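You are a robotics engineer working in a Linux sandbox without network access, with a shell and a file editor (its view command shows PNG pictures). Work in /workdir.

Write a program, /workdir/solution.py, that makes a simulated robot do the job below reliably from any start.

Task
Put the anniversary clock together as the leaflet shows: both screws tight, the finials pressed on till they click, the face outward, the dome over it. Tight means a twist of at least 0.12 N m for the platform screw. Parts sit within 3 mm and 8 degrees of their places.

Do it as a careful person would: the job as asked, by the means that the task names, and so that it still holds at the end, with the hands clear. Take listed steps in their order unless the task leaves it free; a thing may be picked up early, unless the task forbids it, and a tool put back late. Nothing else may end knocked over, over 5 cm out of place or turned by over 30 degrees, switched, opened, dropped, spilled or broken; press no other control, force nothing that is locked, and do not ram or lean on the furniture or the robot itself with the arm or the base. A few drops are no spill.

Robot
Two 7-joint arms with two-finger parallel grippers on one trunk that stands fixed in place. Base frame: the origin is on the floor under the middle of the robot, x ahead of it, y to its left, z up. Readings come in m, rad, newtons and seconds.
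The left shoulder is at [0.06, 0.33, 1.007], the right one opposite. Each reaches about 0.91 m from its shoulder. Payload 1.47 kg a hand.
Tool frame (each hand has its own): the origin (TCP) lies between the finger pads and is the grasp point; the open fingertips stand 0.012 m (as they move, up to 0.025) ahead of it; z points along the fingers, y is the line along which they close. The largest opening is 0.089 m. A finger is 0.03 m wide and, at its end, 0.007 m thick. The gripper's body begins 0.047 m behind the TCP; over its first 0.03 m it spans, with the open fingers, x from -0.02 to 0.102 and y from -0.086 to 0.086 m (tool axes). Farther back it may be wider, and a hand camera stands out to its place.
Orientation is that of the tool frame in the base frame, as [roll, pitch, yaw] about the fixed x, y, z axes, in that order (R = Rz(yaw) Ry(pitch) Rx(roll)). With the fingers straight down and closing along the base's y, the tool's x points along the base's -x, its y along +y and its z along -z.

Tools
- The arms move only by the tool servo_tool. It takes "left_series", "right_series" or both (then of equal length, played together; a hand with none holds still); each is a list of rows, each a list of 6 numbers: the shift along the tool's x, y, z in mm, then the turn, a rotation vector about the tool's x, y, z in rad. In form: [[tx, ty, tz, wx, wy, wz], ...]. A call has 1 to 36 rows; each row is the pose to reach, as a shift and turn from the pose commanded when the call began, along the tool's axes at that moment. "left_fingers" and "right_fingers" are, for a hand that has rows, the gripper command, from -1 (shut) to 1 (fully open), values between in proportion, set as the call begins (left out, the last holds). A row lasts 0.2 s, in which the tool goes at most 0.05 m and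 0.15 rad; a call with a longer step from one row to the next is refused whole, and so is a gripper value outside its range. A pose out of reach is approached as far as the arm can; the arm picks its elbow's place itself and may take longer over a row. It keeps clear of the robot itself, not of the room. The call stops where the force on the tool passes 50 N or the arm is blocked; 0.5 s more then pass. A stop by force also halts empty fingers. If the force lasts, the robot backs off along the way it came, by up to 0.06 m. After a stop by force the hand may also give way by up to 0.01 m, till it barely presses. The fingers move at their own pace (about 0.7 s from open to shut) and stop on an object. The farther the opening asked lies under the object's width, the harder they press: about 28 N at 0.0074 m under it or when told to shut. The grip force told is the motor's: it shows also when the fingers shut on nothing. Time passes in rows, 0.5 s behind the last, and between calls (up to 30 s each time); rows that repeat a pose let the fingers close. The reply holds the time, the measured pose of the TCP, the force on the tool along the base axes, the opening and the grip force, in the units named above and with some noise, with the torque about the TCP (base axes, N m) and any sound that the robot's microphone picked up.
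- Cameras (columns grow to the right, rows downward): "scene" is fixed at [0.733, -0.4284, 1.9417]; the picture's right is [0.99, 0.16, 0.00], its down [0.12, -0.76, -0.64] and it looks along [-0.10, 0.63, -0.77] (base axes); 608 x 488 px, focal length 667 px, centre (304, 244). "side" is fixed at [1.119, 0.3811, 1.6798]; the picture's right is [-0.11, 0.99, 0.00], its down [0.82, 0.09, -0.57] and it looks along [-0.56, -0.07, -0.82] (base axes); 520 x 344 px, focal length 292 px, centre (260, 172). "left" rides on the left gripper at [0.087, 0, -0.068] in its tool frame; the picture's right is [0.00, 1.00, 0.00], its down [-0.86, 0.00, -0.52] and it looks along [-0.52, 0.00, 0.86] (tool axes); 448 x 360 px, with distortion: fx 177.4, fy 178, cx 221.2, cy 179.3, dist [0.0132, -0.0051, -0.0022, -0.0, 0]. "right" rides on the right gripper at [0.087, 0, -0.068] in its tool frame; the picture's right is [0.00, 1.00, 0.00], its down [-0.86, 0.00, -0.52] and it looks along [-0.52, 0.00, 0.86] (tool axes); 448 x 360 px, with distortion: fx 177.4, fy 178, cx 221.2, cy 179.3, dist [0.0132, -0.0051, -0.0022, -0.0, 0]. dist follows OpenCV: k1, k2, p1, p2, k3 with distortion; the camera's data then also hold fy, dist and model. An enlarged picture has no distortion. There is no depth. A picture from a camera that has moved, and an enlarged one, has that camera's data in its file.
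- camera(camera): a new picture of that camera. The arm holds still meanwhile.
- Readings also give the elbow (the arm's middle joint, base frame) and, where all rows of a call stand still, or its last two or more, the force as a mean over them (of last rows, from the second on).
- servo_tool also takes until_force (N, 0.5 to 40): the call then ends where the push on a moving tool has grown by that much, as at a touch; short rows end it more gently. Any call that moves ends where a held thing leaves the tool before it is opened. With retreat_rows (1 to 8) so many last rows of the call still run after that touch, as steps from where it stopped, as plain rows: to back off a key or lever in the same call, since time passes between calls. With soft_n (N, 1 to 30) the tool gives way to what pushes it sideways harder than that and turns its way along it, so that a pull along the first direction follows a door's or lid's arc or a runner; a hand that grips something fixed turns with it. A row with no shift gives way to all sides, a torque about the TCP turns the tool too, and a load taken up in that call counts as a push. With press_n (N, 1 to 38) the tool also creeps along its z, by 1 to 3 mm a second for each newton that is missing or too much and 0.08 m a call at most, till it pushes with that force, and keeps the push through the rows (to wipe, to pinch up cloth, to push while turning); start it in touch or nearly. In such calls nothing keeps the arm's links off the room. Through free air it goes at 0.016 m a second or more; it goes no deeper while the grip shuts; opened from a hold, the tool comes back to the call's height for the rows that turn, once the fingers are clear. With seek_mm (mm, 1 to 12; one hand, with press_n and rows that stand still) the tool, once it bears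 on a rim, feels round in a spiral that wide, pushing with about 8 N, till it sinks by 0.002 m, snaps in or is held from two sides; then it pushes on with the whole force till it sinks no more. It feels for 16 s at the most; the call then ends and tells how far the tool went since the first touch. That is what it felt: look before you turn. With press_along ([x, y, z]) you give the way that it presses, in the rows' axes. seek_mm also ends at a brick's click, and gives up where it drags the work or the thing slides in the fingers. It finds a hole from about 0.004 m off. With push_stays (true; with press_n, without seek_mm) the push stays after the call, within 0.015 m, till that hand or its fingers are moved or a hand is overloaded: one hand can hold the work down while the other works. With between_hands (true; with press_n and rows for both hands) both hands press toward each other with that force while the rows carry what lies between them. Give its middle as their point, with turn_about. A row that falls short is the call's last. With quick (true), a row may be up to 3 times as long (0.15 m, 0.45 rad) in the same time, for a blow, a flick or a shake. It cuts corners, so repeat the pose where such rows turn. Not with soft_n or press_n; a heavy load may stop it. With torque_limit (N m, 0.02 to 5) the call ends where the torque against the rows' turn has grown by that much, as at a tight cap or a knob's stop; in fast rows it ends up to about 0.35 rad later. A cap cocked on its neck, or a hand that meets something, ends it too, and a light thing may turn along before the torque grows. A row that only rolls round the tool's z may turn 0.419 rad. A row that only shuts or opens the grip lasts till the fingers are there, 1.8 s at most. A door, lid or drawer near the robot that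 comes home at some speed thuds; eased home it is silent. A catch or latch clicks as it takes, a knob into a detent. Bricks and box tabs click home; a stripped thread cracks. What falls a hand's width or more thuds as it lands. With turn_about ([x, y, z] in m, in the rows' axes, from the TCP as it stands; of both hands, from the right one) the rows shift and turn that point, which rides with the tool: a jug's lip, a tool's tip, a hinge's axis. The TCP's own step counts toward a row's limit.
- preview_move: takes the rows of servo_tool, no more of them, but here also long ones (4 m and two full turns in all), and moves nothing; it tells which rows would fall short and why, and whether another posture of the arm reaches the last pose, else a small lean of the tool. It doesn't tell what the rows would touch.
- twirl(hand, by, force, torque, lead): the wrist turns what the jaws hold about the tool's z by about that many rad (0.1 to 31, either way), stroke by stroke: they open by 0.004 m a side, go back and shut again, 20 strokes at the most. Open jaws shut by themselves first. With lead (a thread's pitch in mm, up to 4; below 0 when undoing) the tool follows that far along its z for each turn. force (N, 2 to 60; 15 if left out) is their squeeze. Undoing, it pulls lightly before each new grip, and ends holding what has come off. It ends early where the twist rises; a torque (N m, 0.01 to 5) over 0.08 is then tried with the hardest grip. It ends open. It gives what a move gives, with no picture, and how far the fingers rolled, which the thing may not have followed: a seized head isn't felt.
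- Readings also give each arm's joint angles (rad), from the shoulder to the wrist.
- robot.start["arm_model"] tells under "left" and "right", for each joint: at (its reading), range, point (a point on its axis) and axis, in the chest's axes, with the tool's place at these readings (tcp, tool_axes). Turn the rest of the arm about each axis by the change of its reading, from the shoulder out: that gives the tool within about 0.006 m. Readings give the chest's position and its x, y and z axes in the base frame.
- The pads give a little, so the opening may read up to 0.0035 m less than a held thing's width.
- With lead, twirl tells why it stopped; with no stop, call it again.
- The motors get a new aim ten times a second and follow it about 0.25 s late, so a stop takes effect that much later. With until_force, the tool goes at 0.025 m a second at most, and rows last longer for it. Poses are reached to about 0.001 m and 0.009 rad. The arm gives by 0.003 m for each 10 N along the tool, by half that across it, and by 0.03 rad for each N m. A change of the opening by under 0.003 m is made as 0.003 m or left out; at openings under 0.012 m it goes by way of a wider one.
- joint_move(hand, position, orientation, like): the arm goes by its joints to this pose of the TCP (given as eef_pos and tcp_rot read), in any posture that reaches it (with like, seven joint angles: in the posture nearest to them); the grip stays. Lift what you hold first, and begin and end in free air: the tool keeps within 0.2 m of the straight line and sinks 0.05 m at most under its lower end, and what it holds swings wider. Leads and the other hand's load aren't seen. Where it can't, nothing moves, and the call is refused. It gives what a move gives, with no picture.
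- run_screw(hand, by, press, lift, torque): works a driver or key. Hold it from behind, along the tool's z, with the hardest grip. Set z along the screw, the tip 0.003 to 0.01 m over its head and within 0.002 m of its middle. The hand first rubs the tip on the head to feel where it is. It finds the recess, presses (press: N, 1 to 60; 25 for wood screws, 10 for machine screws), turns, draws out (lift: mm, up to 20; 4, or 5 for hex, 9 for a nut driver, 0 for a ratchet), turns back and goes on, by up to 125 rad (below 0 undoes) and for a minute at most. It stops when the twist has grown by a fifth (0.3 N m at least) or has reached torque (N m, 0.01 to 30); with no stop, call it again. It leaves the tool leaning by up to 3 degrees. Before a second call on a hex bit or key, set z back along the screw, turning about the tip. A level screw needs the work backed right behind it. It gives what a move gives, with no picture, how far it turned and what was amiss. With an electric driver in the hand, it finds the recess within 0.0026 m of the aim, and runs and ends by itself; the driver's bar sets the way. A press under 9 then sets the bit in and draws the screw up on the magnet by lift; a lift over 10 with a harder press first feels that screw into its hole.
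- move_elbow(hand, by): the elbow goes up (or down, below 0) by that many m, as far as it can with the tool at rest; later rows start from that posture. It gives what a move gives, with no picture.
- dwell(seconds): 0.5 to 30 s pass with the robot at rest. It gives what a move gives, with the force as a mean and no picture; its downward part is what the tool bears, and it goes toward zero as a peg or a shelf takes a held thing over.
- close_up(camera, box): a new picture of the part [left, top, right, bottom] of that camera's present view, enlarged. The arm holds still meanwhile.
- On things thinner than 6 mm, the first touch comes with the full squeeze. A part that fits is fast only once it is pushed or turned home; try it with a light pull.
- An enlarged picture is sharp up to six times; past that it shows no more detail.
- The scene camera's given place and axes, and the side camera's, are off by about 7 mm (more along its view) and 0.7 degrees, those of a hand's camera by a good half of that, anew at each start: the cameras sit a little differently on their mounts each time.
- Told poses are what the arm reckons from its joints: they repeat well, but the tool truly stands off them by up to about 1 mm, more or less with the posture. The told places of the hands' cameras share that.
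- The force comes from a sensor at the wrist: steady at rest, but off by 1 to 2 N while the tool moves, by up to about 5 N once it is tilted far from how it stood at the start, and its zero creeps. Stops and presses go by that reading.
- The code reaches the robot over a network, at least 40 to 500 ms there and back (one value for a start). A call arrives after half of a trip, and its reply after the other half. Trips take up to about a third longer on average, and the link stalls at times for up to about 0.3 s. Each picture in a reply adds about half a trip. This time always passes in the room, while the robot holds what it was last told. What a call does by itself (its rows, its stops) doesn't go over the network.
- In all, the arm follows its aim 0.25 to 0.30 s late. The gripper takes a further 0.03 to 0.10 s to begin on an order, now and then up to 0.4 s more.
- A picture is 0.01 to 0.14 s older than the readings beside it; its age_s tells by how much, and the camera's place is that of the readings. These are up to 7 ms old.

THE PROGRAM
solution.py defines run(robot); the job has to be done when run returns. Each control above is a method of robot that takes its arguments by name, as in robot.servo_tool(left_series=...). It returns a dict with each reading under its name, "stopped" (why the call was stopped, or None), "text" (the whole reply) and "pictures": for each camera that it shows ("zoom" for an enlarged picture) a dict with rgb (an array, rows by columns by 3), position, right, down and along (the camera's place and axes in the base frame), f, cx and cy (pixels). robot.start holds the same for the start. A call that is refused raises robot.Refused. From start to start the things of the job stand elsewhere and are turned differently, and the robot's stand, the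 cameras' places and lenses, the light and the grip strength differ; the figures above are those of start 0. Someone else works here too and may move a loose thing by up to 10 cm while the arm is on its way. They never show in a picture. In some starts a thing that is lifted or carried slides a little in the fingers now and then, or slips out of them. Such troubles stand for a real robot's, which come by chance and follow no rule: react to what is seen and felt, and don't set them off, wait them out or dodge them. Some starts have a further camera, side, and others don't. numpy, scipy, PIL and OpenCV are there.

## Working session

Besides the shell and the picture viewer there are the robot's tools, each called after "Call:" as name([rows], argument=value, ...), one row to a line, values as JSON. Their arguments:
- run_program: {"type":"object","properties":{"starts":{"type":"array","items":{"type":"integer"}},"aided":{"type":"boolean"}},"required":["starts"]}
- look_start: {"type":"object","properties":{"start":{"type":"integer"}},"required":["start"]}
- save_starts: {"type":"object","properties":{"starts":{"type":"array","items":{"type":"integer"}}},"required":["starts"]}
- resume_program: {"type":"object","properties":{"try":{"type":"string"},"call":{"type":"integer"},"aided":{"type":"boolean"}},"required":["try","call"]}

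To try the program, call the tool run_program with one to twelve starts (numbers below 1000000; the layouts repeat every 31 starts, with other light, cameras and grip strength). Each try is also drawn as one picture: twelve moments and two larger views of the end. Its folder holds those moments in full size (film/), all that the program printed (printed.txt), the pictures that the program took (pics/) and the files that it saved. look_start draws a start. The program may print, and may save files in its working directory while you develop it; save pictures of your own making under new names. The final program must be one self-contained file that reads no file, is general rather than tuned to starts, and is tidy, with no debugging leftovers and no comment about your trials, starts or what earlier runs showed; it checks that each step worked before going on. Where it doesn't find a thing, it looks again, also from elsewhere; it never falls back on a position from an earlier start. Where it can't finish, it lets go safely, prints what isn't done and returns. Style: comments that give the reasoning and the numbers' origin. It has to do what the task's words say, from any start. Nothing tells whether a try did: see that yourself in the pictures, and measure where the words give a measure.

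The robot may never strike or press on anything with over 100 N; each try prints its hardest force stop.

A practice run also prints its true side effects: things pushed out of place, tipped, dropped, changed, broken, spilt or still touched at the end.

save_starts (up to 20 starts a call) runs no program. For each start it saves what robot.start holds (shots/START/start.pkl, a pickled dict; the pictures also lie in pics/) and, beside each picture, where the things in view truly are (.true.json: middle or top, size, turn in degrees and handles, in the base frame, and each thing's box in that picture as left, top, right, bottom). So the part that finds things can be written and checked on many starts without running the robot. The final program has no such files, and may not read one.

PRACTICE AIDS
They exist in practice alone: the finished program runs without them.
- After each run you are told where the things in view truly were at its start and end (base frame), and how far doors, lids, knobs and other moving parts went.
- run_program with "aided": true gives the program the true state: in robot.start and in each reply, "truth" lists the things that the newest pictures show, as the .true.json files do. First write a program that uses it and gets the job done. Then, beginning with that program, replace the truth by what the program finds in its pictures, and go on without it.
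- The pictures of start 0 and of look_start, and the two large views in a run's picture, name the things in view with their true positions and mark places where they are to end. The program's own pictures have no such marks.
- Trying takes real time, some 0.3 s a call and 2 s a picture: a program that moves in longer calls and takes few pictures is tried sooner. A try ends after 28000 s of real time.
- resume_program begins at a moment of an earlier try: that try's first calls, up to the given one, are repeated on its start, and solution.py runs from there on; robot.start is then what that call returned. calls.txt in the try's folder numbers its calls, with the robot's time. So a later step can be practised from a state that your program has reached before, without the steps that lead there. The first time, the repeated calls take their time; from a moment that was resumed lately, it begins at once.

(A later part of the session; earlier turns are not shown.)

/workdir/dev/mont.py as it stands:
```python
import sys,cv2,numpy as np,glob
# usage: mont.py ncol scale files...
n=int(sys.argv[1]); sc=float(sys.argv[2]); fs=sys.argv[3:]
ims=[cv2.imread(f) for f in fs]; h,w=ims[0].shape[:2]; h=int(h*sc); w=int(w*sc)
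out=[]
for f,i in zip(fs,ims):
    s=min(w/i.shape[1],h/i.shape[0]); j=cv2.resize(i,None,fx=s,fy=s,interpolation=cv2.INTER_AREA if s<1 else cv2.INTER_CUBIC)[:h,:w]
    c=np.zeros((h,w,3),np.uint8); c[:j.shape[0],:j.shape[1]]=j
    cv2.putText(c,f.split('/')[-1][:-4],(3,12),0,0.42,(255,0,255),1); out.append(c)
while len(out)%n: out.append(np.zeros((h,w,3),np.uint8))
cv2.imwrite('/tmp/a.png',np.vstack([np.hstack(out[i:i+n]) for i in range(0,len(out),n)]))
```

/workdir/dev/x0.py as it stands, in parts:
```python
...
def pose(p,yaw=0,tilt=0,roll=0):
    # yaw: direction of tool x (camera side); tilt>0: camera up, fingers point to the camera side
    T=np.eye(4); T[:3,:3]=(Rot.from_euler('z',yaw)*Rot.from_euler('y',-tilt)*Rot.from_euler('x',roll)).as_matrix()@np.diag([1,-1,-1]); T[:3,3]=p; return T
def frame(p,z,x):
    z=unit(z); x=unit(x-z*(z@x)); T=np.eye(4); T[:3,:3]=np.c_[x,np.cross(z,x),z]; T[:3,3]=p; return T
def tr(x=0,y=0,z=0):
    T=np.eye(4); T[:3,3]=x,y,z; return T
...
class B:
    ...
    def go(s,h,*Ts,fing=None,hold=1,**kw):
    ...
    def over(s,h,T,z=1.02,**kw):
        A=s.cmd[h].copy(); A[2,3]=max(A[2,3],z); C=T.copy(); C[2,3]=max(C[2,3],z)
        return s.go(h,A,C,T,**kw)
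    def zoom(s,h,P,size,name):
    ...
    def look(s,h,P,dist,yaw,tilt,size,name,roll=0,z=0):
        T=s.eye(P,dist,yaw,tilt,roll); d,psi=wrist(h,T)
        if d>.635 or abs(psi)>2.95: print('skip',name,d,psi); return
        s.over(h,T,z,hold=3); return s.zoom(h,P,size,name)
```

View /tmp/a.png

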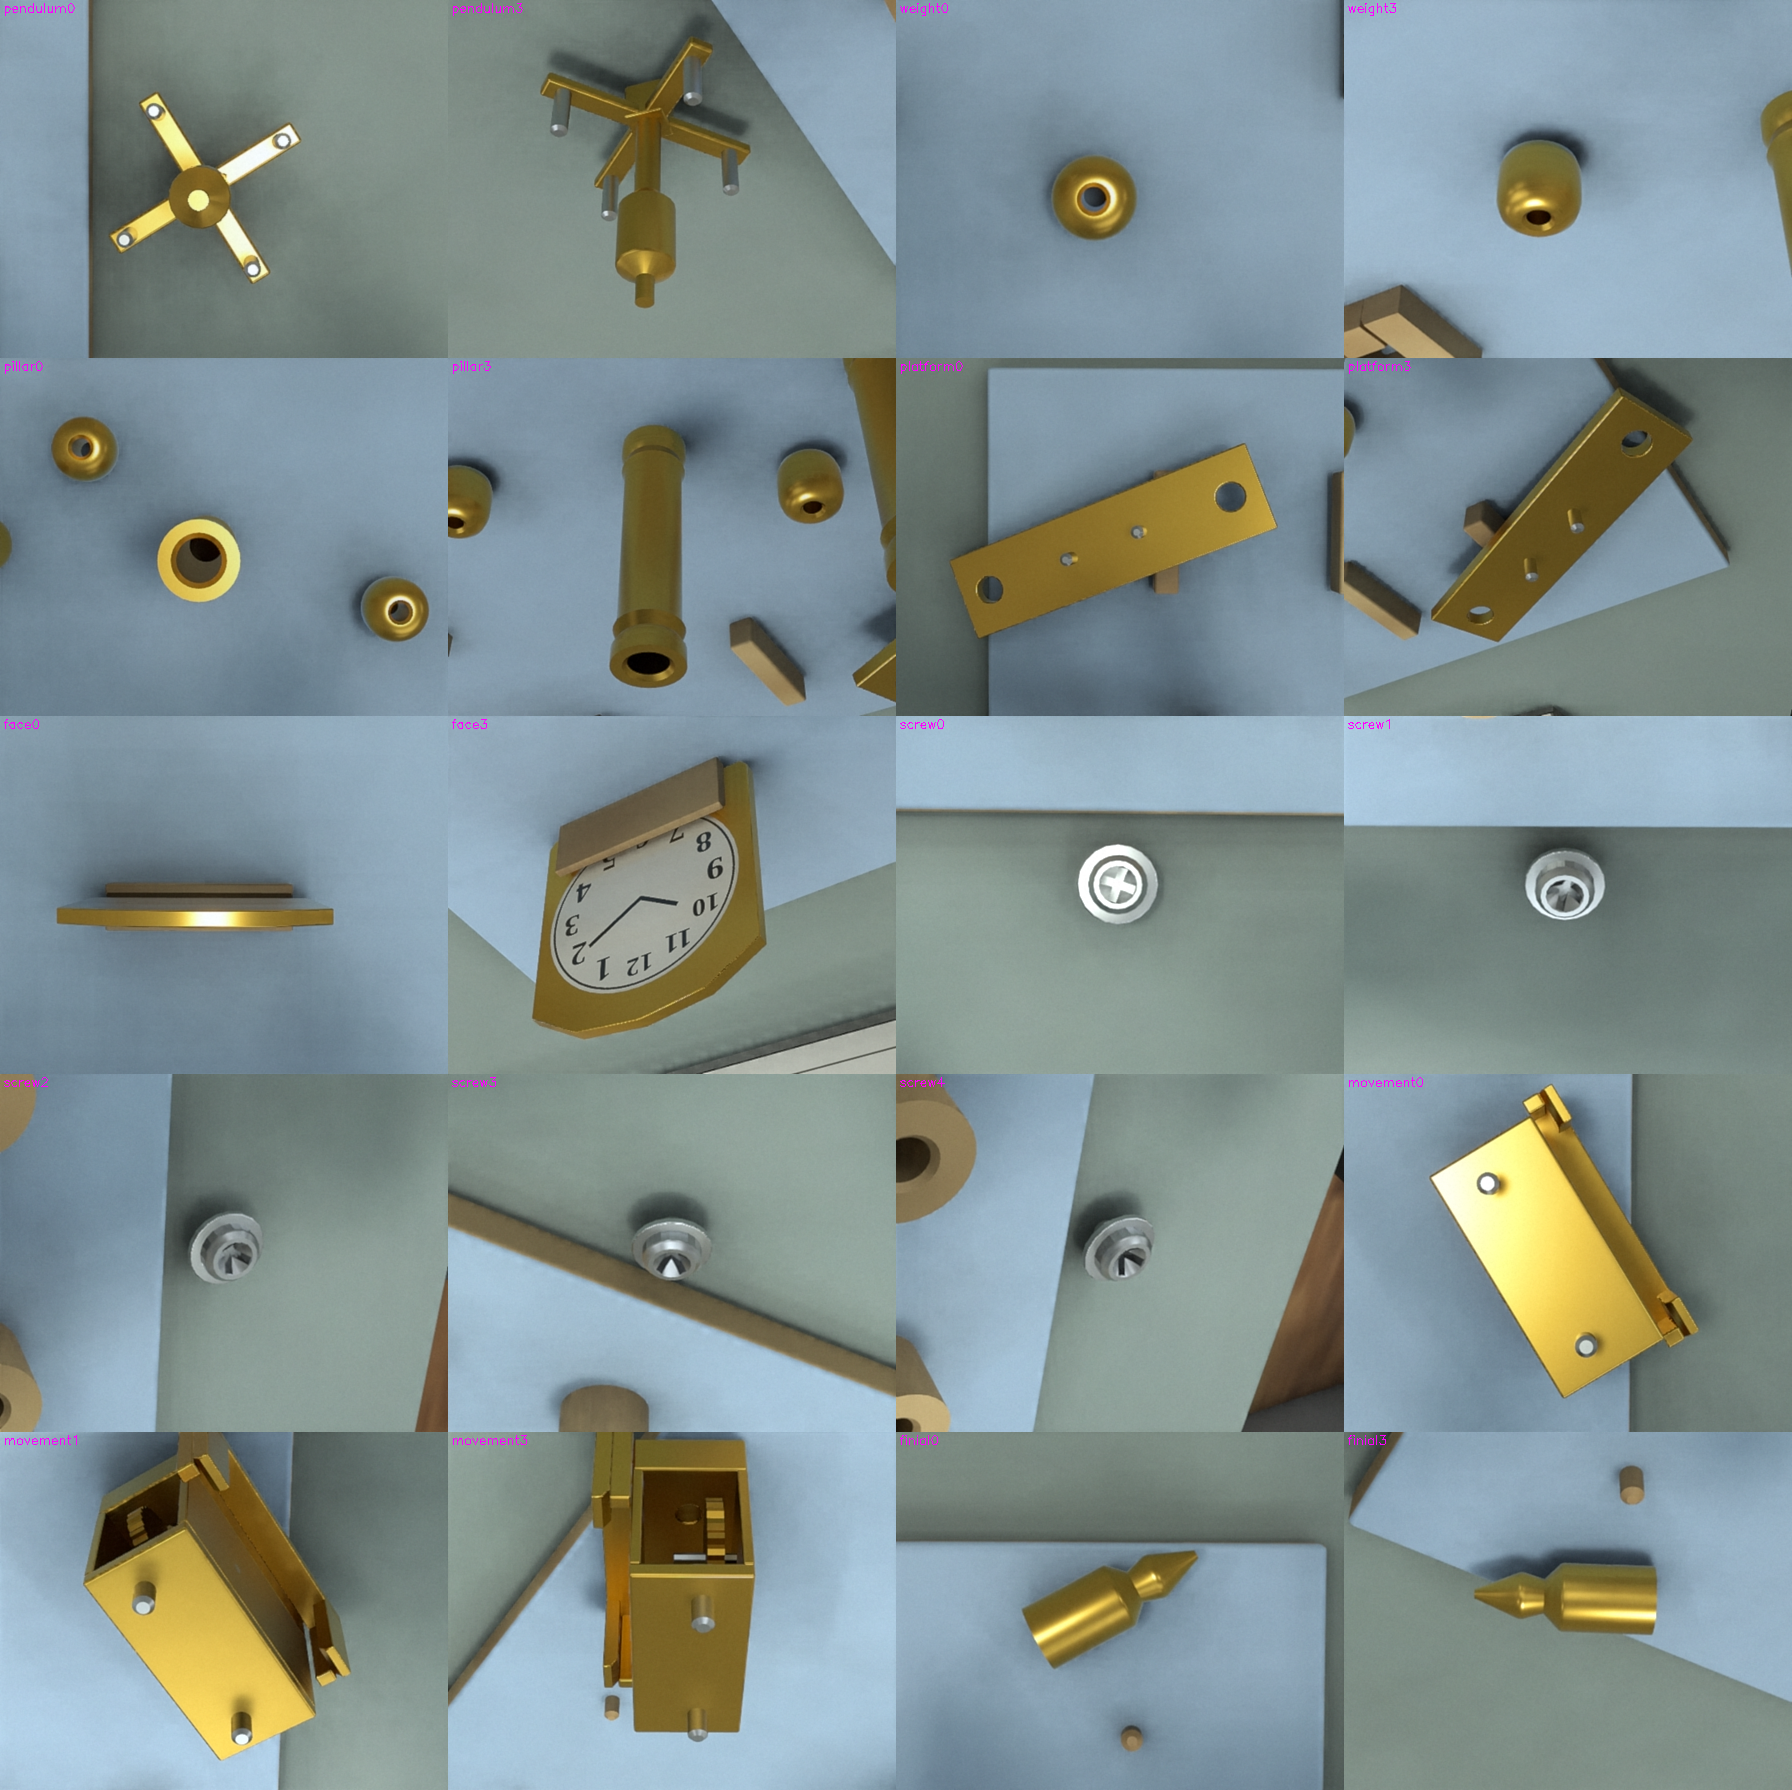

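```bash
cd /workdir
cd runs/008_start1; python3 ../../dev/mont.py 4 0.85 fingl*.png boardl.png boardr.png call00.png call02.png call07.png calr08.png
```

```text
(no output)
```

View /tmp/a.png

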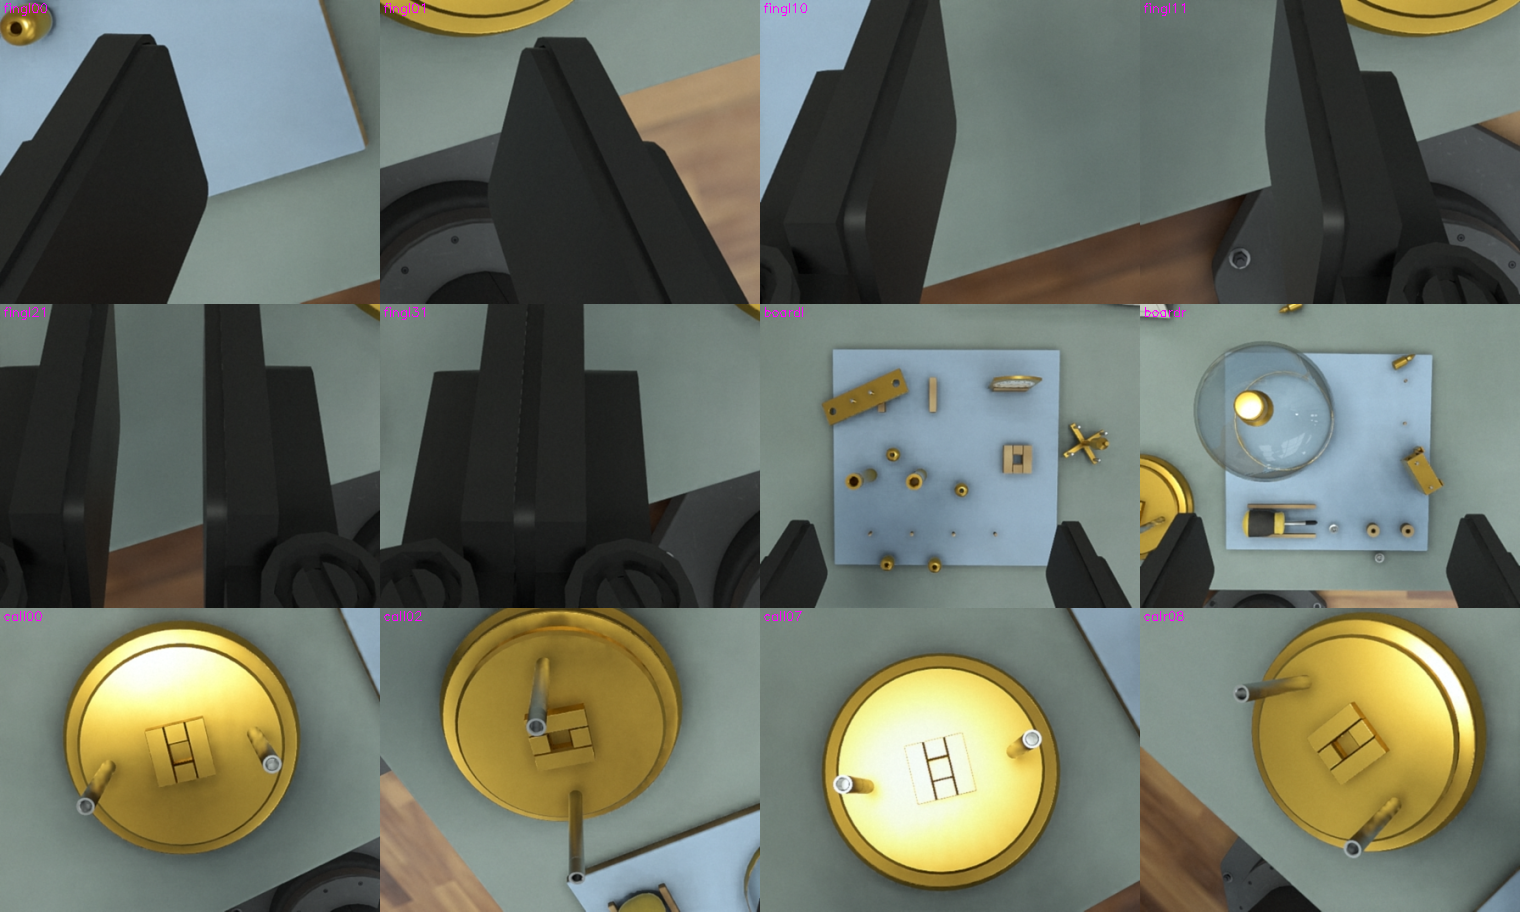

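```bash
cd /workdir
cat dev/x0.py > solution.py; cat >> solution.py <<'E'
def tip(w): return .012+np.sqrt(.055**2-(w/2-.009)**2)-.042
def run(robot):
    b=B(robot); C=lambda n,i=0: np.array(b.tr[n][i]['centre'])
    b.go('right',pose([0.44,-0.30,1.08],0.5)); b.go('left',pose([0.44,0.35,1.08],-0.5))
    def session(h,o,sg,items):
        P=np.array([.56,sg*.06,1.04]); 
        O=frame(P+[-.087,-sg*(.15-.068),0],[0,sg,0],[1,0,0])
        b.go(o,tr(0,-sg*.12,0)@O,hold=2,fing=.089)
        b.go(h,pose(P+[0,0,.06],0),hold=3,fing=.089)
        for k,(yaw,w) in enumerate([(0,.089),(sg*1.5708,.089),(sg*1.5708,.03),(sg*1.5708,.012)]):
            if h=='left':
                b.go(h,pose(P+[0,0,-.04],yaw),hold=5,fing=w); b.zoom(o,P+[0,0,.03],.24,'grip%d'%k); b.zoom(o,P+[0,0,-.04],.08,'gtip%d'%k)
        b.go(h,pose(P+[0,sg*.1,.04],0),hold=3,fing=.089)
        b.go(o,O,hold=2)
        for n,p,yaw,w,zt,hc,sz in items:
            G=pose([p[0],p[1],zt+tip(w)],yaw)
            b.go(h,pose(P+[0,sg*.2,0],0),fing=w+.016)
            b.over(h,G,.93,hold=2); b.go(h,G,fing=0,hold=5); wd=b.last[h+'_gripper_width']
            up=tr(0,0,.15)@G; b.go(h,up,hold=5); print(n,'width',wd,b.last[h+'_mean force'],b.last[h+'_finger_force'])
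            d=G[2,3]-hc
            b.go(h,pose(P+[0,sg*.2,0],0))
            for k,(yw,tl) in enumerate([(0,0),(-sg*1.5708,0),(-sg*1.5708,1.2)]):
                T=pose(P,yw,tl)@tr(0,0,-d)
                if k: T=tr(0,sg*.02,0)@T
                b.go(h,T,hold=3); b.zoom(o,(T@[0,0,d,1])[:3],sz,'%s%d'%(n,k))
                if k==0: b.zoom(h,(T@[0,0,d,1])[:3],sz,'%s_own'%n)
            b.go(h,pose(P+[0,sg*.2,0],0)); b.over(h,tr(0,0,.001)@G,.93,hold=2); b.go(h,tr(0,0,.001)@G,fing=w+.016,hold=3); b.go(h,up)
        b.go(h,pose([0.44,sg*0.35,1.08],-sg*0.5)); b.go(o,tr(0,-sg*.12,0)@O,pose([0.44,-sg*0.35,1.08],sg*0.5))
    rad=np.radians
    session('left','right',1,[('pendulum',C('pendulum'),rad(-13),.012,.785,.771,.07),('weight',C('weight',2),0,.016,.753,.756,.03),
        ('pillar',C('pillar',1),rad(90),.015,.80,.781,.08),('platform',C('platform'),rad(-68),.028,.754,.762,.11),('face',C('face'),rad(-90),.003,.795,.776,.07)])
    session('right','left',-1,[('screw',[.539,-.291],0,.008,.7455,.744,.02),('movement',[.659,-.34],rad(31),.025,.775,.769,.07),
        ('finial',[.7995,-.317],rad(29),.012,.7495,.754,.04)][:2])
    b.look('right',np.array([.72,-.163,.845]),.30,-2.6,-.5,.22,'dome0',z=1.05)
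    b.look('right',np.array([.605,.03,.77]),.22,-2.0,-.3,.15,'base0',z=1.05)
E
```

```text
(no output)
```

Call:
run_program(starts=[1], aided=true)

```text
start 1: the program crashed; ended at 159 s after 70 calls; force stops 0; side effects: none; picture: runs/009_start1/film.png
truly, at the start (base frame, m): clock base middle [0.605, 0.03, 0.788], turned 75.0 degrees; pendulum middle [0.699, 0.225, 0.771], turned -103.0 degrees; pendulum weight middle [0.554, 0.402, 0.756], turned 38.0 degrees; pendulum weight middle [0.556, 0.458, 0.756], turned -72.0 degrees; pendulum weight middle [0.644, 0.371, 0.756], turned -66.0 degrees; pendulum weight middle [0.685, 0.451, 0.756], turned -96.0 degrees; pillar middle [0.66, 0.48, 0.781], turned -90.0 degrees; pillar middle [0.66, 0.42, 0.781], turned -90.0 degrees; platform middle [0.751, 0.485, 0.762], turned -68.0 degrees; clock movement middle [0.659, -0.34, 0.769], turned 31.0 degrees; clock face middle [0.765, 0.315, 0.776], turned -90.0 degrees; clear dome middle [0.721, -0.163, 0.845], turned -113.0 degrees; platform screw middle [0.58, -0.229, 0.752], turned 109.0 degrees; platform screw middle [0.539, -0.291, 0.744], turned 162.0 degrees; finial middle [0.8, -0.317, 0.754], turned -61.0 degrees; finial middle [0.868, -0.168, 0.746], turned 114.0 degrees
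truly, at the end (base frame, m): clock base middle [0.605, 0.03, 0.788], turned 75.0 degrees; pendulum middle [0.699, 0.226, 0.771], turned -103.0 degrees; pendulum weight middle [0.554, 0.402, 0.756], turned 38.0 degrees; pendulum weight middle [0.556, 0.458, 0.756], turned -72.0 degrees; pendulum weight middle [0.603, 0.312, 0.756], turned 118.0 degrees; pendulum weight middle [0.685, 0.451, 0.756], turned -96.0 degrees; pillar middle [0.66, 0.48, 0.781], turned -90.0 degrees; pillar middle [0.66, 0.419, 0.781], turned -90.0 degrees; platform middle [0.752, 0.489, 0.761], turned -68.0 degrees; clock movement middle [0.659, -0.34, 0.769], turned 31.0 degrees; clock face middle [0.765, 0.315, 0.776], turned -90.0 degrees; clear dome middle [0.721, -0.163, 0.845], turned -113.0 degrees; platform screw middle [0.58, -0.229, 0.752], turned 109.0 degrees; platform screw middle [0.539, -0.291, 0.744], turned 162.0 degrees; finial middle [0.8, -0.317, 0.754], turned -61.0 degrees; finial middle [0.868, -0.168, 0.746], turned 114.0 degrees
pendulum width 0.0129 [-0.17, 0.2, -0.31] 27.8
weight width 0.0161 [-0.39, 0.14, -0.25] 27.5
go left err [  -8.4    10.2  -161.01    3.59   -2.01   -5.  ] stopped in row 6 (left hand): the held thing left the tool; the commanded pose is now the measured one ['heard: thud'] t 102.5 w 0.0 [-0.3, 0.3, -0.8]
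pillar width 0.0143 [-0.14, 0.23, -0.46] 27.5
go left err [   3.08    7.07 -153.73   -0.51    5.01  -31.82] None ['left hand out of reach, approached as far as the arm can: row 19 (row 19: the arm is stretched; short by 0.008 m and 0.035 rad)'] t 155.0 w 0.0437 [0.2, 0.4, -0.7]
go left err [-0.04  1.71 15.77  1.59 -5.    0.18] None ['left hand out of reach, approached as far as the arm can: row 4 (row 4: the arm is stretched; short by 0.017 m and 0.0 rad)'] t 159.2 w 0.0 [0.0, 0.3, 0.0]
Traceback (most recent call last):
  File "solution.py", line 104, in run
    session('left','right',1,[('pendulum',C('pendulum'),rad(-13),.012,.785,.771,.07),('weight',C('weight',2),0,.016,.753,.756,.03),
    ~~~~~~~^^^^^^^^^^^^^^^^^^^^^^^^^^^^^^^^^^^^^^^^^^^^^^^^^^^^^^^^^^^^^^^^^^^^^^^^^^^^^^^^^^^^^^^^^^^^^^^^^^^^^^^^^^^^^^^^^^^^^^^^
  File "solution.py", line 93, in session
    up=tr(0,0,.15)@G; b.go(h,up,hold=5); print(n,'width',wd,b.last[h+'_mean force'],b.last[h+'_finger_force'])
                                                            ~~~~~~^^^^^^^^^^^^^^^^^
KeyError: 'left_mean force'
```

```bash
cd /workdir; cat > dev/rect.py <<'E'
# rectify a hand picture to a metric grid on the plane through P with axes ex,ez (mm grid)
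import pickle,cv2,numpy as np,sys
def rect(f,P,ex,ez,W,H,sc,grid=5):
    p=pickle.load(open(f,'rb')) if isinstance(f,str) else f
    R=np.c_[p['right'],p['down'],p['along']]; K=np.array([[p['f'],0,p['cx']],[0,p['f'],p['cy']],[0,0,1]])
    ex=np.array(ex,float); ez=np.array(ez,float); O=np.array(P)-ex*W/2000+ez*H/2000
    M=K@R.T@np.c_[ex/1000/sc,-ez/1000/sc,O-p['position']]
    im=cv2.warpPerspective(p['rgb'][:,:,::-1],M,(int(W*sc),int(H*sc)),flags=cv2.INTER_CUBIC|cv2.WARP_INVERSE_MAP)
    o=im.copy()
    for x in range(-200,200,grid):
        u=int(round((x+W/2)*sc)); v=int(round((H/2-x)*sc))
        cv2.line(o,(u,0),(u,o.shape[0]),(0,255,0),1); cv2.line(o,(0,v),(o.shape[1],v),(0,255,0),1)
    im=cv2.addWeighted(im,.8,o,.2,0)
    for x in range(-200,200,grid*2):
        u=int(round((x+W/2)*sc)); v=int(round((H/2-x)*sc))
        cv2.putText(im,str(x),(u-6,10),0,.33,(255,0,255),1); cv2.putText(im,str(x),(0,v+4),0,.33,(255,0,255),1)
    return im
E
cd runs/009_start1; ls *.png; python3 ../../dev/mont.py 4 0.85 pendulum[012_]*.png weight[012_]*.png pillar[012_]*.png; cp /tmp/a.png /tmp/b.png
python3 - <<'E'
import sys; sys.path.append('/workdir/dev')
from rect import *
ims=[rect('grip%d.pkl'%k,[.56,.06,1.0+.05],[1,0,0],[0,0,1],200,190,2.4,10) for k in (0,1,2)]
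cv2.imwrite('/tmp/a.png',np.hstack(ims))
E
```

```text
film.png
grip0.png
grip1.png
grip2.png
grip3.png
gtip0.png
gtip1.png
gtip2.png
gtip3.png
pendulum0.png
pendulum1.png
pendulum2.png
pendulum_own.png
pillar0.png
pillar1.png
pillar2.png
pillar_own.png
weight0.png
weight1.png
weight2.png
weight_own.png
```

View /tmp/b.png

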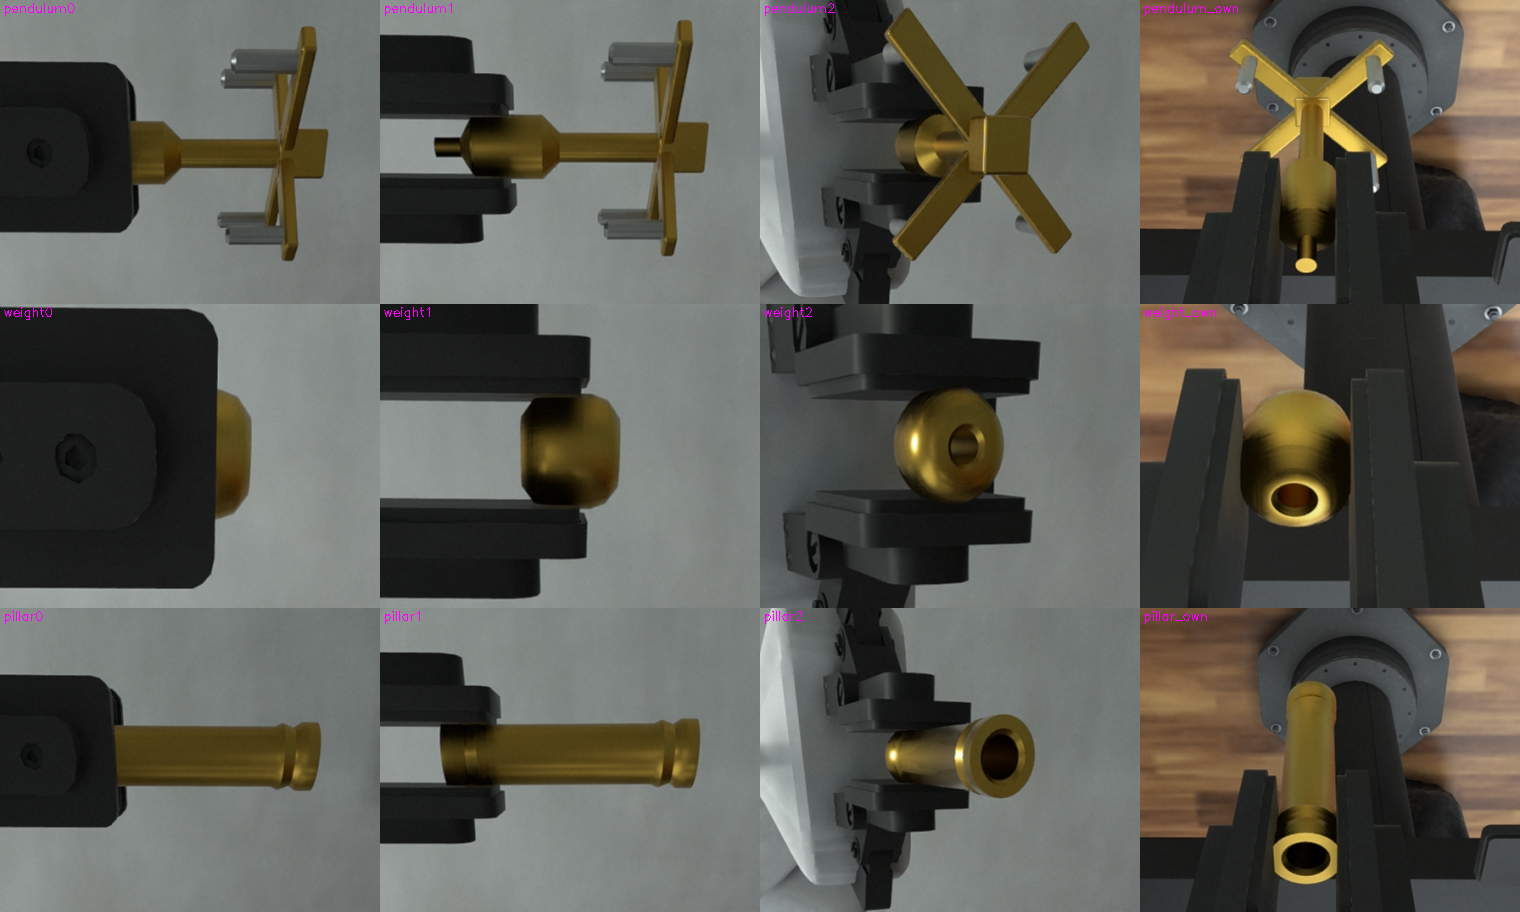

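View /tmp/a.png

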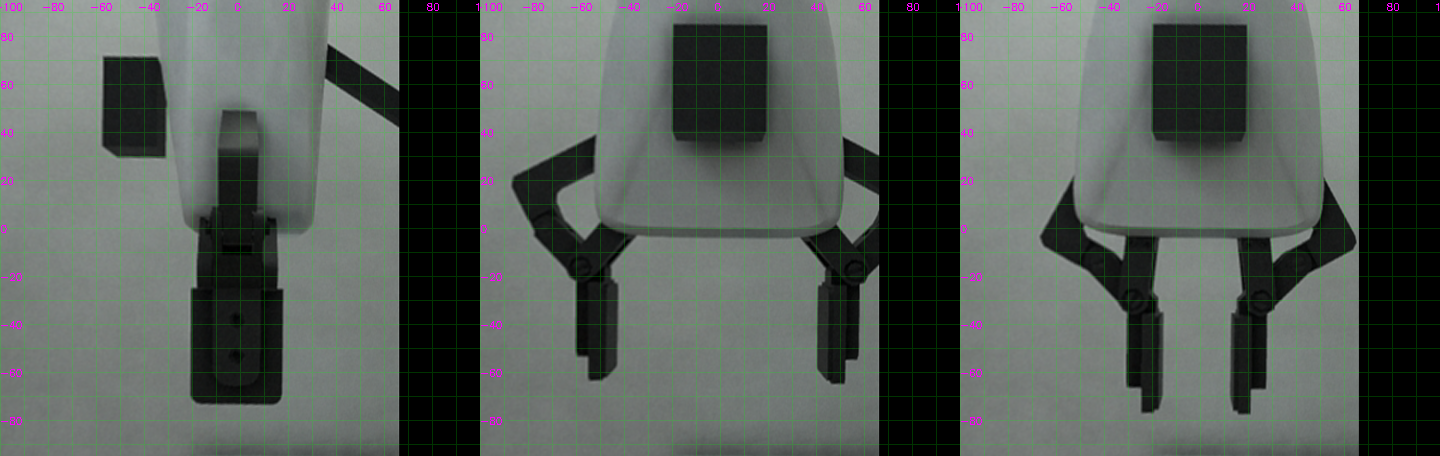

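```bash
cd /workdir
cat dev/x0.py > solution.py; cat >> solution.py <<'E'
def tip(w): return .012+np.sqrt(.055**2-(w/2-.009)**2)-.042
def run(robot):
    b=B(robot); C=lambda n,i=0: np.array(b.tr[n][i]['centre']); Y=lambda n,i=0: np.radians(b.tr[n][i]['yaw'])
    b.go('right',pose([0.44,-0.30,1.08],0.5)); b.go('left',pose([0.44,0.35,1.08],-0.5))
    fold=lambda a:(a+np.pi/2)%np.pi-np.pi/2
    def session(h,o,sg,items):
        P=np.array([.56,sg*.06,1.04]); 
        O=frame(P+[-.087,-sg*(.15-.068),0],[0,sg,0],[1,0,0])
        b.go(o,tr(0,-sg*.12,0)@O,hold=2,fing=.089)
        b.go(h,pose(P+[0,sg*.1,.04],0),hold=3,fing=.089)
        b.go(o,O,hold=2)
        for n,p,yaw,w,zt,hc,sz in items:
            G=pose([p[0],p[1],zt+tip(w)],yaw); up=tr(0,0,.025)@G; up2=tr(-.03,0,.09)@G; H=pose(P+[0,sg*.25,-.05],0)
            b.go(h,H,fing=w+.016)
            b.go(h,up2,up,G,hold=2); b.go(h,G,fing=0,hold=5); wd=b.last[h+'_gripper_width']
            b.go(h,up,hold=5); print(n,'width',wd,b.last.get(h+'_mean force'),b.last[h+'_finger_force'])
            d=G[2,3]-hc
            b.go(h,up2,H)
            for k,(yw,tl) in enumerate([(0,0),(-sg*1.5708,0),(-sg*1.5708,1.2),(sg*1.5708,0)]):
                T=pose(P,yw,tl)@tr(0,0,-d)
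                if k==3: b.go(h,pose(P+[0,sg*.1,d],0))
                if k: T=tr(0,sg*.02,0)@T
                b.go(h,T,hold=3); b.zoom(o,(T@[0,0,d,1])[:3],sz,'%s%d'%(n,k))
                if k==0: b.zoom(h,(T@[0,0,d,1])[:3],sz,'%s_own'%n)
            b.go(h,H,up2,up,tr(0,0,.001)@G,hold=2); b.go(h,tr(0,0,.001)@G,fing=w+.016,hold=3); b.go(h,up,up2)
        b.go(h,pose([0.44,sg*0.35,1.08],-sg*0.5)); b.go(o,tr(0,-sg*.12,0)@O,pose([0.44,-sg*0.35,1.08],sg*0.5))
    if C('movement')[0]>.75:
        session('left','right',1,[('platform',C('platform'),fold(Y('platform')),.028,.749,.754,.11),('face',C('face'),-1.5708,.003,.795,.776,.07)])
        s=min(b.tr['screw'],key=lambda t:t['centre'][0]); f=min(b.tr['finial'],key=lambda t:t['centre'][0])
        session('right','left',-1,[('screw',s['centre'],0,.008,.7445,.744,.02),('finial',f['centre'],fold(np.radians(f['yaw'])),.012,.7495,.754,.04)])
    else:
        session('right','left',-1,[('movement',C('movement'),fold(Y('movement')),.022,.775,.769,.07)])
        for k,(P,sz) in enumerate([(C('dome'),.24),(C('dome')+[0,0,.07],.08),(C('dome')+[0,0,-.09],.12)]):
            if k==0: b.over('right',frame([.50,-.25,.88],[1,0,-.35],[0,1,0]),hold=3,z=1.0)
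            b.zoom('right',P,sz,'dome%d'%k)
        b.over('right',pose([0.44,-0.35,1.08],0.5))
        b.over('left',frame([.50,.16,.83],[1,0,-.2],[0,-1,0]),hold=3,z=1.0)
        b.zoom('left',C('base'),.14,'base0'); b.zoom('left',C('base')+[0,0,-.02],.06,'base1'); b.zoom('left',C('base')+[0,0.05,-.03],.06,'base2'); b.zoom('left',C('base')+[0,0.04,.03],.06,'base3')
        b.over('left',pose([0.44,0.35,1.08],-0.5))
E
```

```text
(no output)
```

Call:
run_program(starts=[8,12], aided=true)

```text
start 8: the program ran to its end; ended at 250 s after 86 calls; force stops 2, the hardest at 50 N; side effects: none; picture: runs/010_start8/film.png
truly, at the start (base frame, m): clock base middle [0.643, 0.107, 0.788], turned 91.0 degrees; pendulum middle [0.68, 0.305, 0.78], turned -90.0 degrees; pendulum weight middle [0.602, 0.271, 0.756], turned 6.0 degrees; pendulum weight middle [0.551, 0.319, 0.756], turned -127.0 degrees; pendulum weight middle [0.542, 0.241, 0.748], turned 78.0 degrees; pendulum weight middle [0.632, 0.365, 0.756], turned 1.0 degrees; pillar middle [0.66, 0.48, 0.781], turned -90.0 degrees; pillar middle [0.66, 0.42, 0.781], turned -90.0 degrees; platform middle [0.72, 0.47, 0.754], turned -113.0 degrees; clock movement middle [0.806, -0.31, 0.769], turned 94.0 degrees; clock face middle [0.765, 0.315, 0.776], turned -90.0 degrees; clear dome middle [0.725, -0.185, 0.845], turned -90.0 degrees; platform screw middle [0.718, -0.371, 0.744], turned 60.0 degrees; platform screw middle [0.565, -0.368, 0.744], turned 152.0 degrees; finial middle [0.599, -0.245, 0.754], turned 13.0 degrees; finial middle [0.739, -0.274, 0.754], turned 32.0 degrees
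truly, at the end (base frame, m): clock base middle [0.643, 0.107, 0.788], turned 91.0 degrees; pendulum middle [0.681, 0.306, 0.78], turned -91.0 degrees; pendulum weight middle [0.602, 0.273, 0.756], turned 6.0 degrees; pendulum weight middle [0.534, 0.321, 0.748], turned -92.0 degrees; pendulum weight middle [0.542, 0.241, 0.748], turned 78.0 degrees; pendulum weight middle [0.629, 0.367, 0.756], turned 1.0 degrees; pillar middle [0.663, 0.481, 0.781], turned -91.0 degrees; pillar middle [0.662, 0.421, 0.781], turned -90.0 degrees; platform middle [0.723, 0.47, 0.754], turned -113.0 degrees; clock movement middle [0.817, -0.308, 0.769], turned 95.0 degrees; clock face middle [0.766, 0.317, 0.776], turned -90.0 degrees; clear dome middle [0.757, -0.174, 0.845], turned -92.0 degrees; platform screw middle [0.718, -0.371, 0.744], turned 60.0 degrees; platform screw middle [0.568, -0.365, 0.744], turned 151.0 degrees; finial middle [0.616, -0.244, 0.754], turned 19.0 degrees; finial middle [0.748, -0.275, 0.754], turned -144.0 degrees
platform width 0.0041 [-0.06, -0.01, -0.97] 25.8
face width 0.0033 [-0.14, -0.15, -0.2] 24.8
go right err [ 2.2  -0.8  -3.23  0.41  2.   -2.  ] stopped in row 1 (right hand): the force on the tool passed its limit at 50 N (the readings are from after the stop); the commanded pose is now the measured one [] t 156.1 w 0.0 [-0.4, 0.3, 1.6]
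screw width 0.0 [0.07, 0.12, 0.25] 22.7
finial width 0.0 [1.8, 0.05, 9.32] 22.6
go right err [-0.02 -1.24 -8.78  1.61  5.   -5.11] stopped in row 29 (right hand): the force on the tool passed its limit at 50 N (the readings are from after the stop); the commanded pose is now the measured one [] t 237.4 w 0.0059 [-0.3, 0.4, 3.1]

start 12: the program ran to its end; ended at 102 s after 36 calls; force stops 0; side effects: none; picture: runs/010_start12/film.png
truly, at the start (base frame, m): clock base middle [0.656, 0.072, 0.788], turned 108.0 degrees; pendulum middle [0.666, 0.274, 0.779], turned 1.0 degrees; pendulum weight middle [0.563, 0.277, 0.756], turned 69.0 degrees; pendulum weight middle [0.687, 0.539, 0.748], turned 51.0 degrees; pendulum weight middle [0.537, 0.497, 0.748], turned -53.0 degrees; pendulum weight middle [0.65, 0.363, 0.756], turned 74.0 degrees; pillar middle [0.66, 0.48, 0.781], turned -90.0 degrees; pillar middle [0.66, 0.42, 0.781], turned -90.0 degrees; platform middle [0.813, 0.461, 0.757], turned -160.0 degrees; clock movement middle [0.67, -0.308, 0.769], turned 163.0 degrees; clock face middle [0.765, 0.315, 0.776], turned -90.0 degrees; clear dome middle [0.772, -0.165, 0.845], turned -166.0 degrees; platform screw middle [0.568, -0.073, 0.744], turned -169.0 degrees; platform screw middle [0.667, -0.076, 0.744], turned -32.0 degrees; finial middle [0.671, -0.24, 0.754], turned 60.0 degrees; finial middle [0.74, -0.3, 0.754], turned -100.0 degrees
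truly, at the end (base frame, m): clock base middle [0.656, 0.072, 0.788], turned 108.0 degrees; pendulum middle [0.666, 0.274, 0.779], turned 1.0 degrees; pendulum weight middle [0.563, 0.277, 0.756], turned 69.0 degrees; pendulum weight middle [0.687, 0.539, 0.748], turned 51.0 degrees; pendulum weight middle [0.537, 0.497, 0.748], turned -53.0 degrees; pendulum weight middle [0.65, 0.363, 0.756], turned 74.0 degrees; pillar middle [0.66, 0.48, 0.781], turned -90.0 degrees; pillar middle [0.66, 0.42, 0.781], turned -90.0 degrees; platform middle [0.813, 0.461, 0.757], turned -160.0 degrees; clock movement middle [0.673, -0.306, 0.769], turned 163.0 degrees; clock face middle [0.765, 0.315, 0.776], turned -90.0 degrees; clear dome middle [0.772, -0.165, 0.845], turned -166.0 degrees; platform screw middle [0.667, -0.076, 0.744], turned -32.0 degrees; finial middle [0.672, -0.241, 0.754], turned -28.0 degrees; finial middle [0.739, -0.3, 0.754], turned 173.0 degrees; stubby screwdriver middle [0.59, -0.16, 0.764], turned -90.0 degrees
movement width 0.0221 [0.26, 0.26, -1.28] 27.9
```

```bash
cd /workdir/runs/010_start8; python3 ../../dev/mont.py 4 0.8 platform[0123_]*.png face[012_]*.png screw0.png finial0.png ../010_start12/movement[0123_]*.png; cp /tmp/a.png /tmp/b.png; cat calls.txt | sed -n '5,12p;48,56p' | tr '\n' ';'
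```

```text
5 20.6 s servo_tool;6 22.9 s servo_tool;7 27.1 s servo_tool;8 29.6 s servo_tool;9 31.6 s servo_tool;10 35.5 s servo_tool;11 38.8 s servo_tool;12 39.1 s close_up;48 150.1 s servo_tool;49 152.3 s servo_tool;50 154.9 s servo_tool;51 156.1 s servo_tool;52 158.2 s servo_tool;53 160.5 s servo_tool;54 163.8 s servo_tool;55 164.1 s close_up;56 164.6 s close_up;
```

View /tmp/b.png

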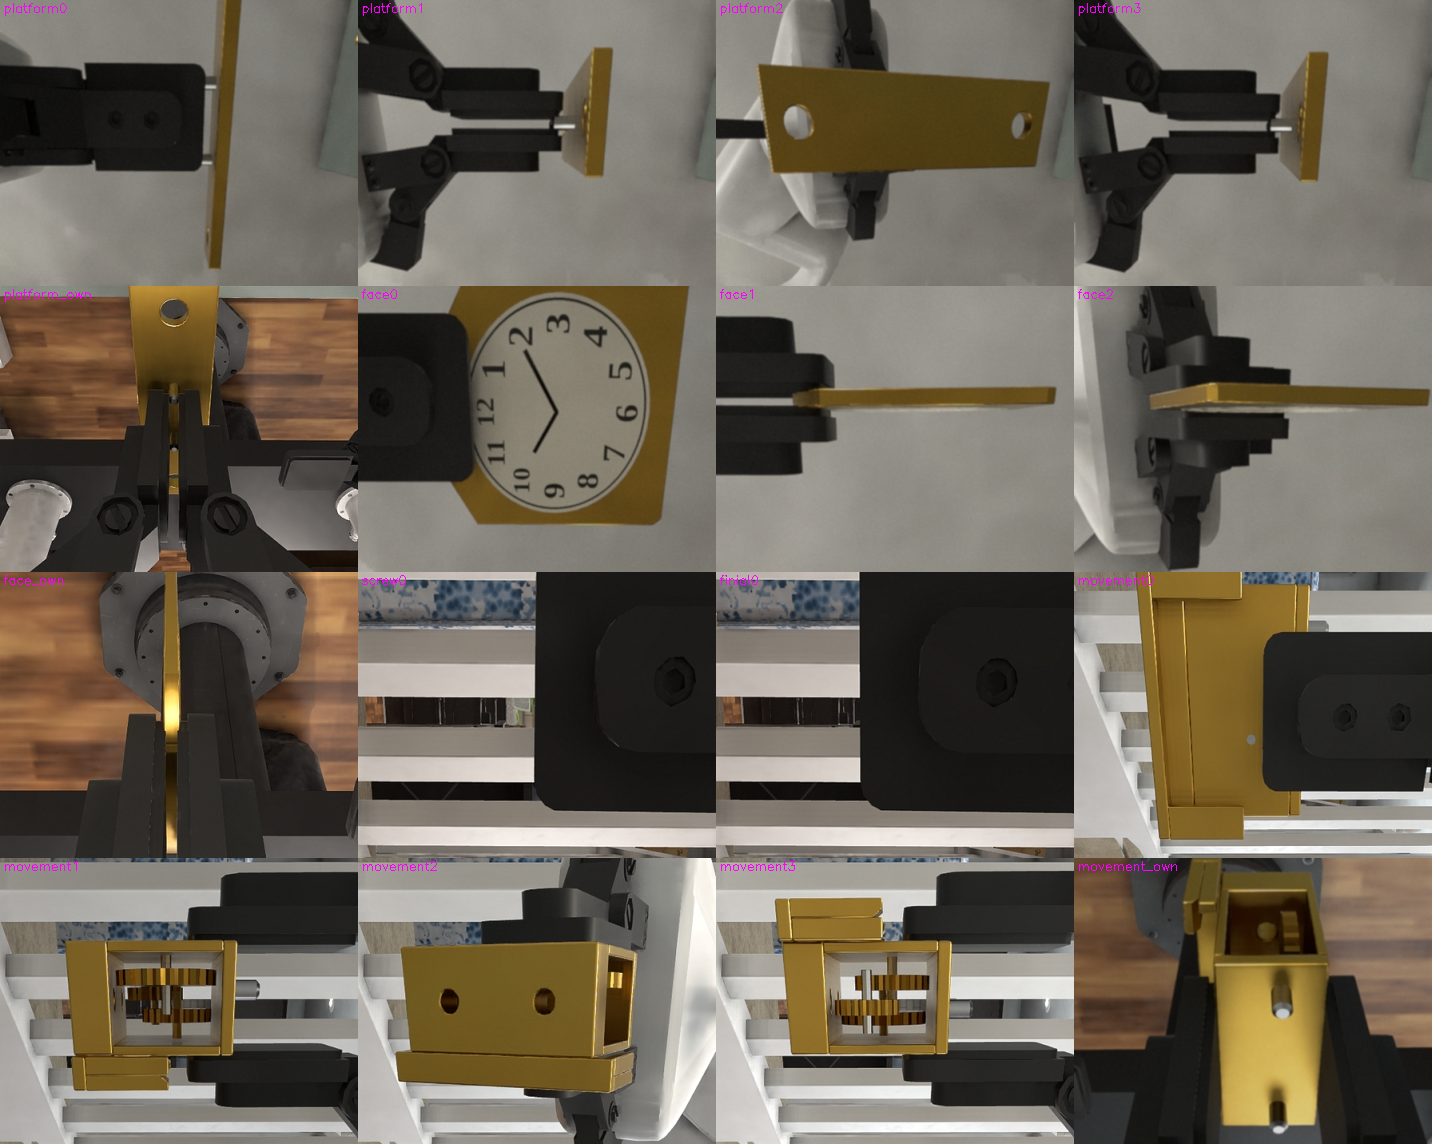

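View /workdir/runs/010_start8/film.png

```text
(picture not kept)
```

```bash
cd /workdir
cd runs/010_start12; python3 ../../dev/mont.py 4 0.9 dome?.png base?.png
```

```text
(no output)
```

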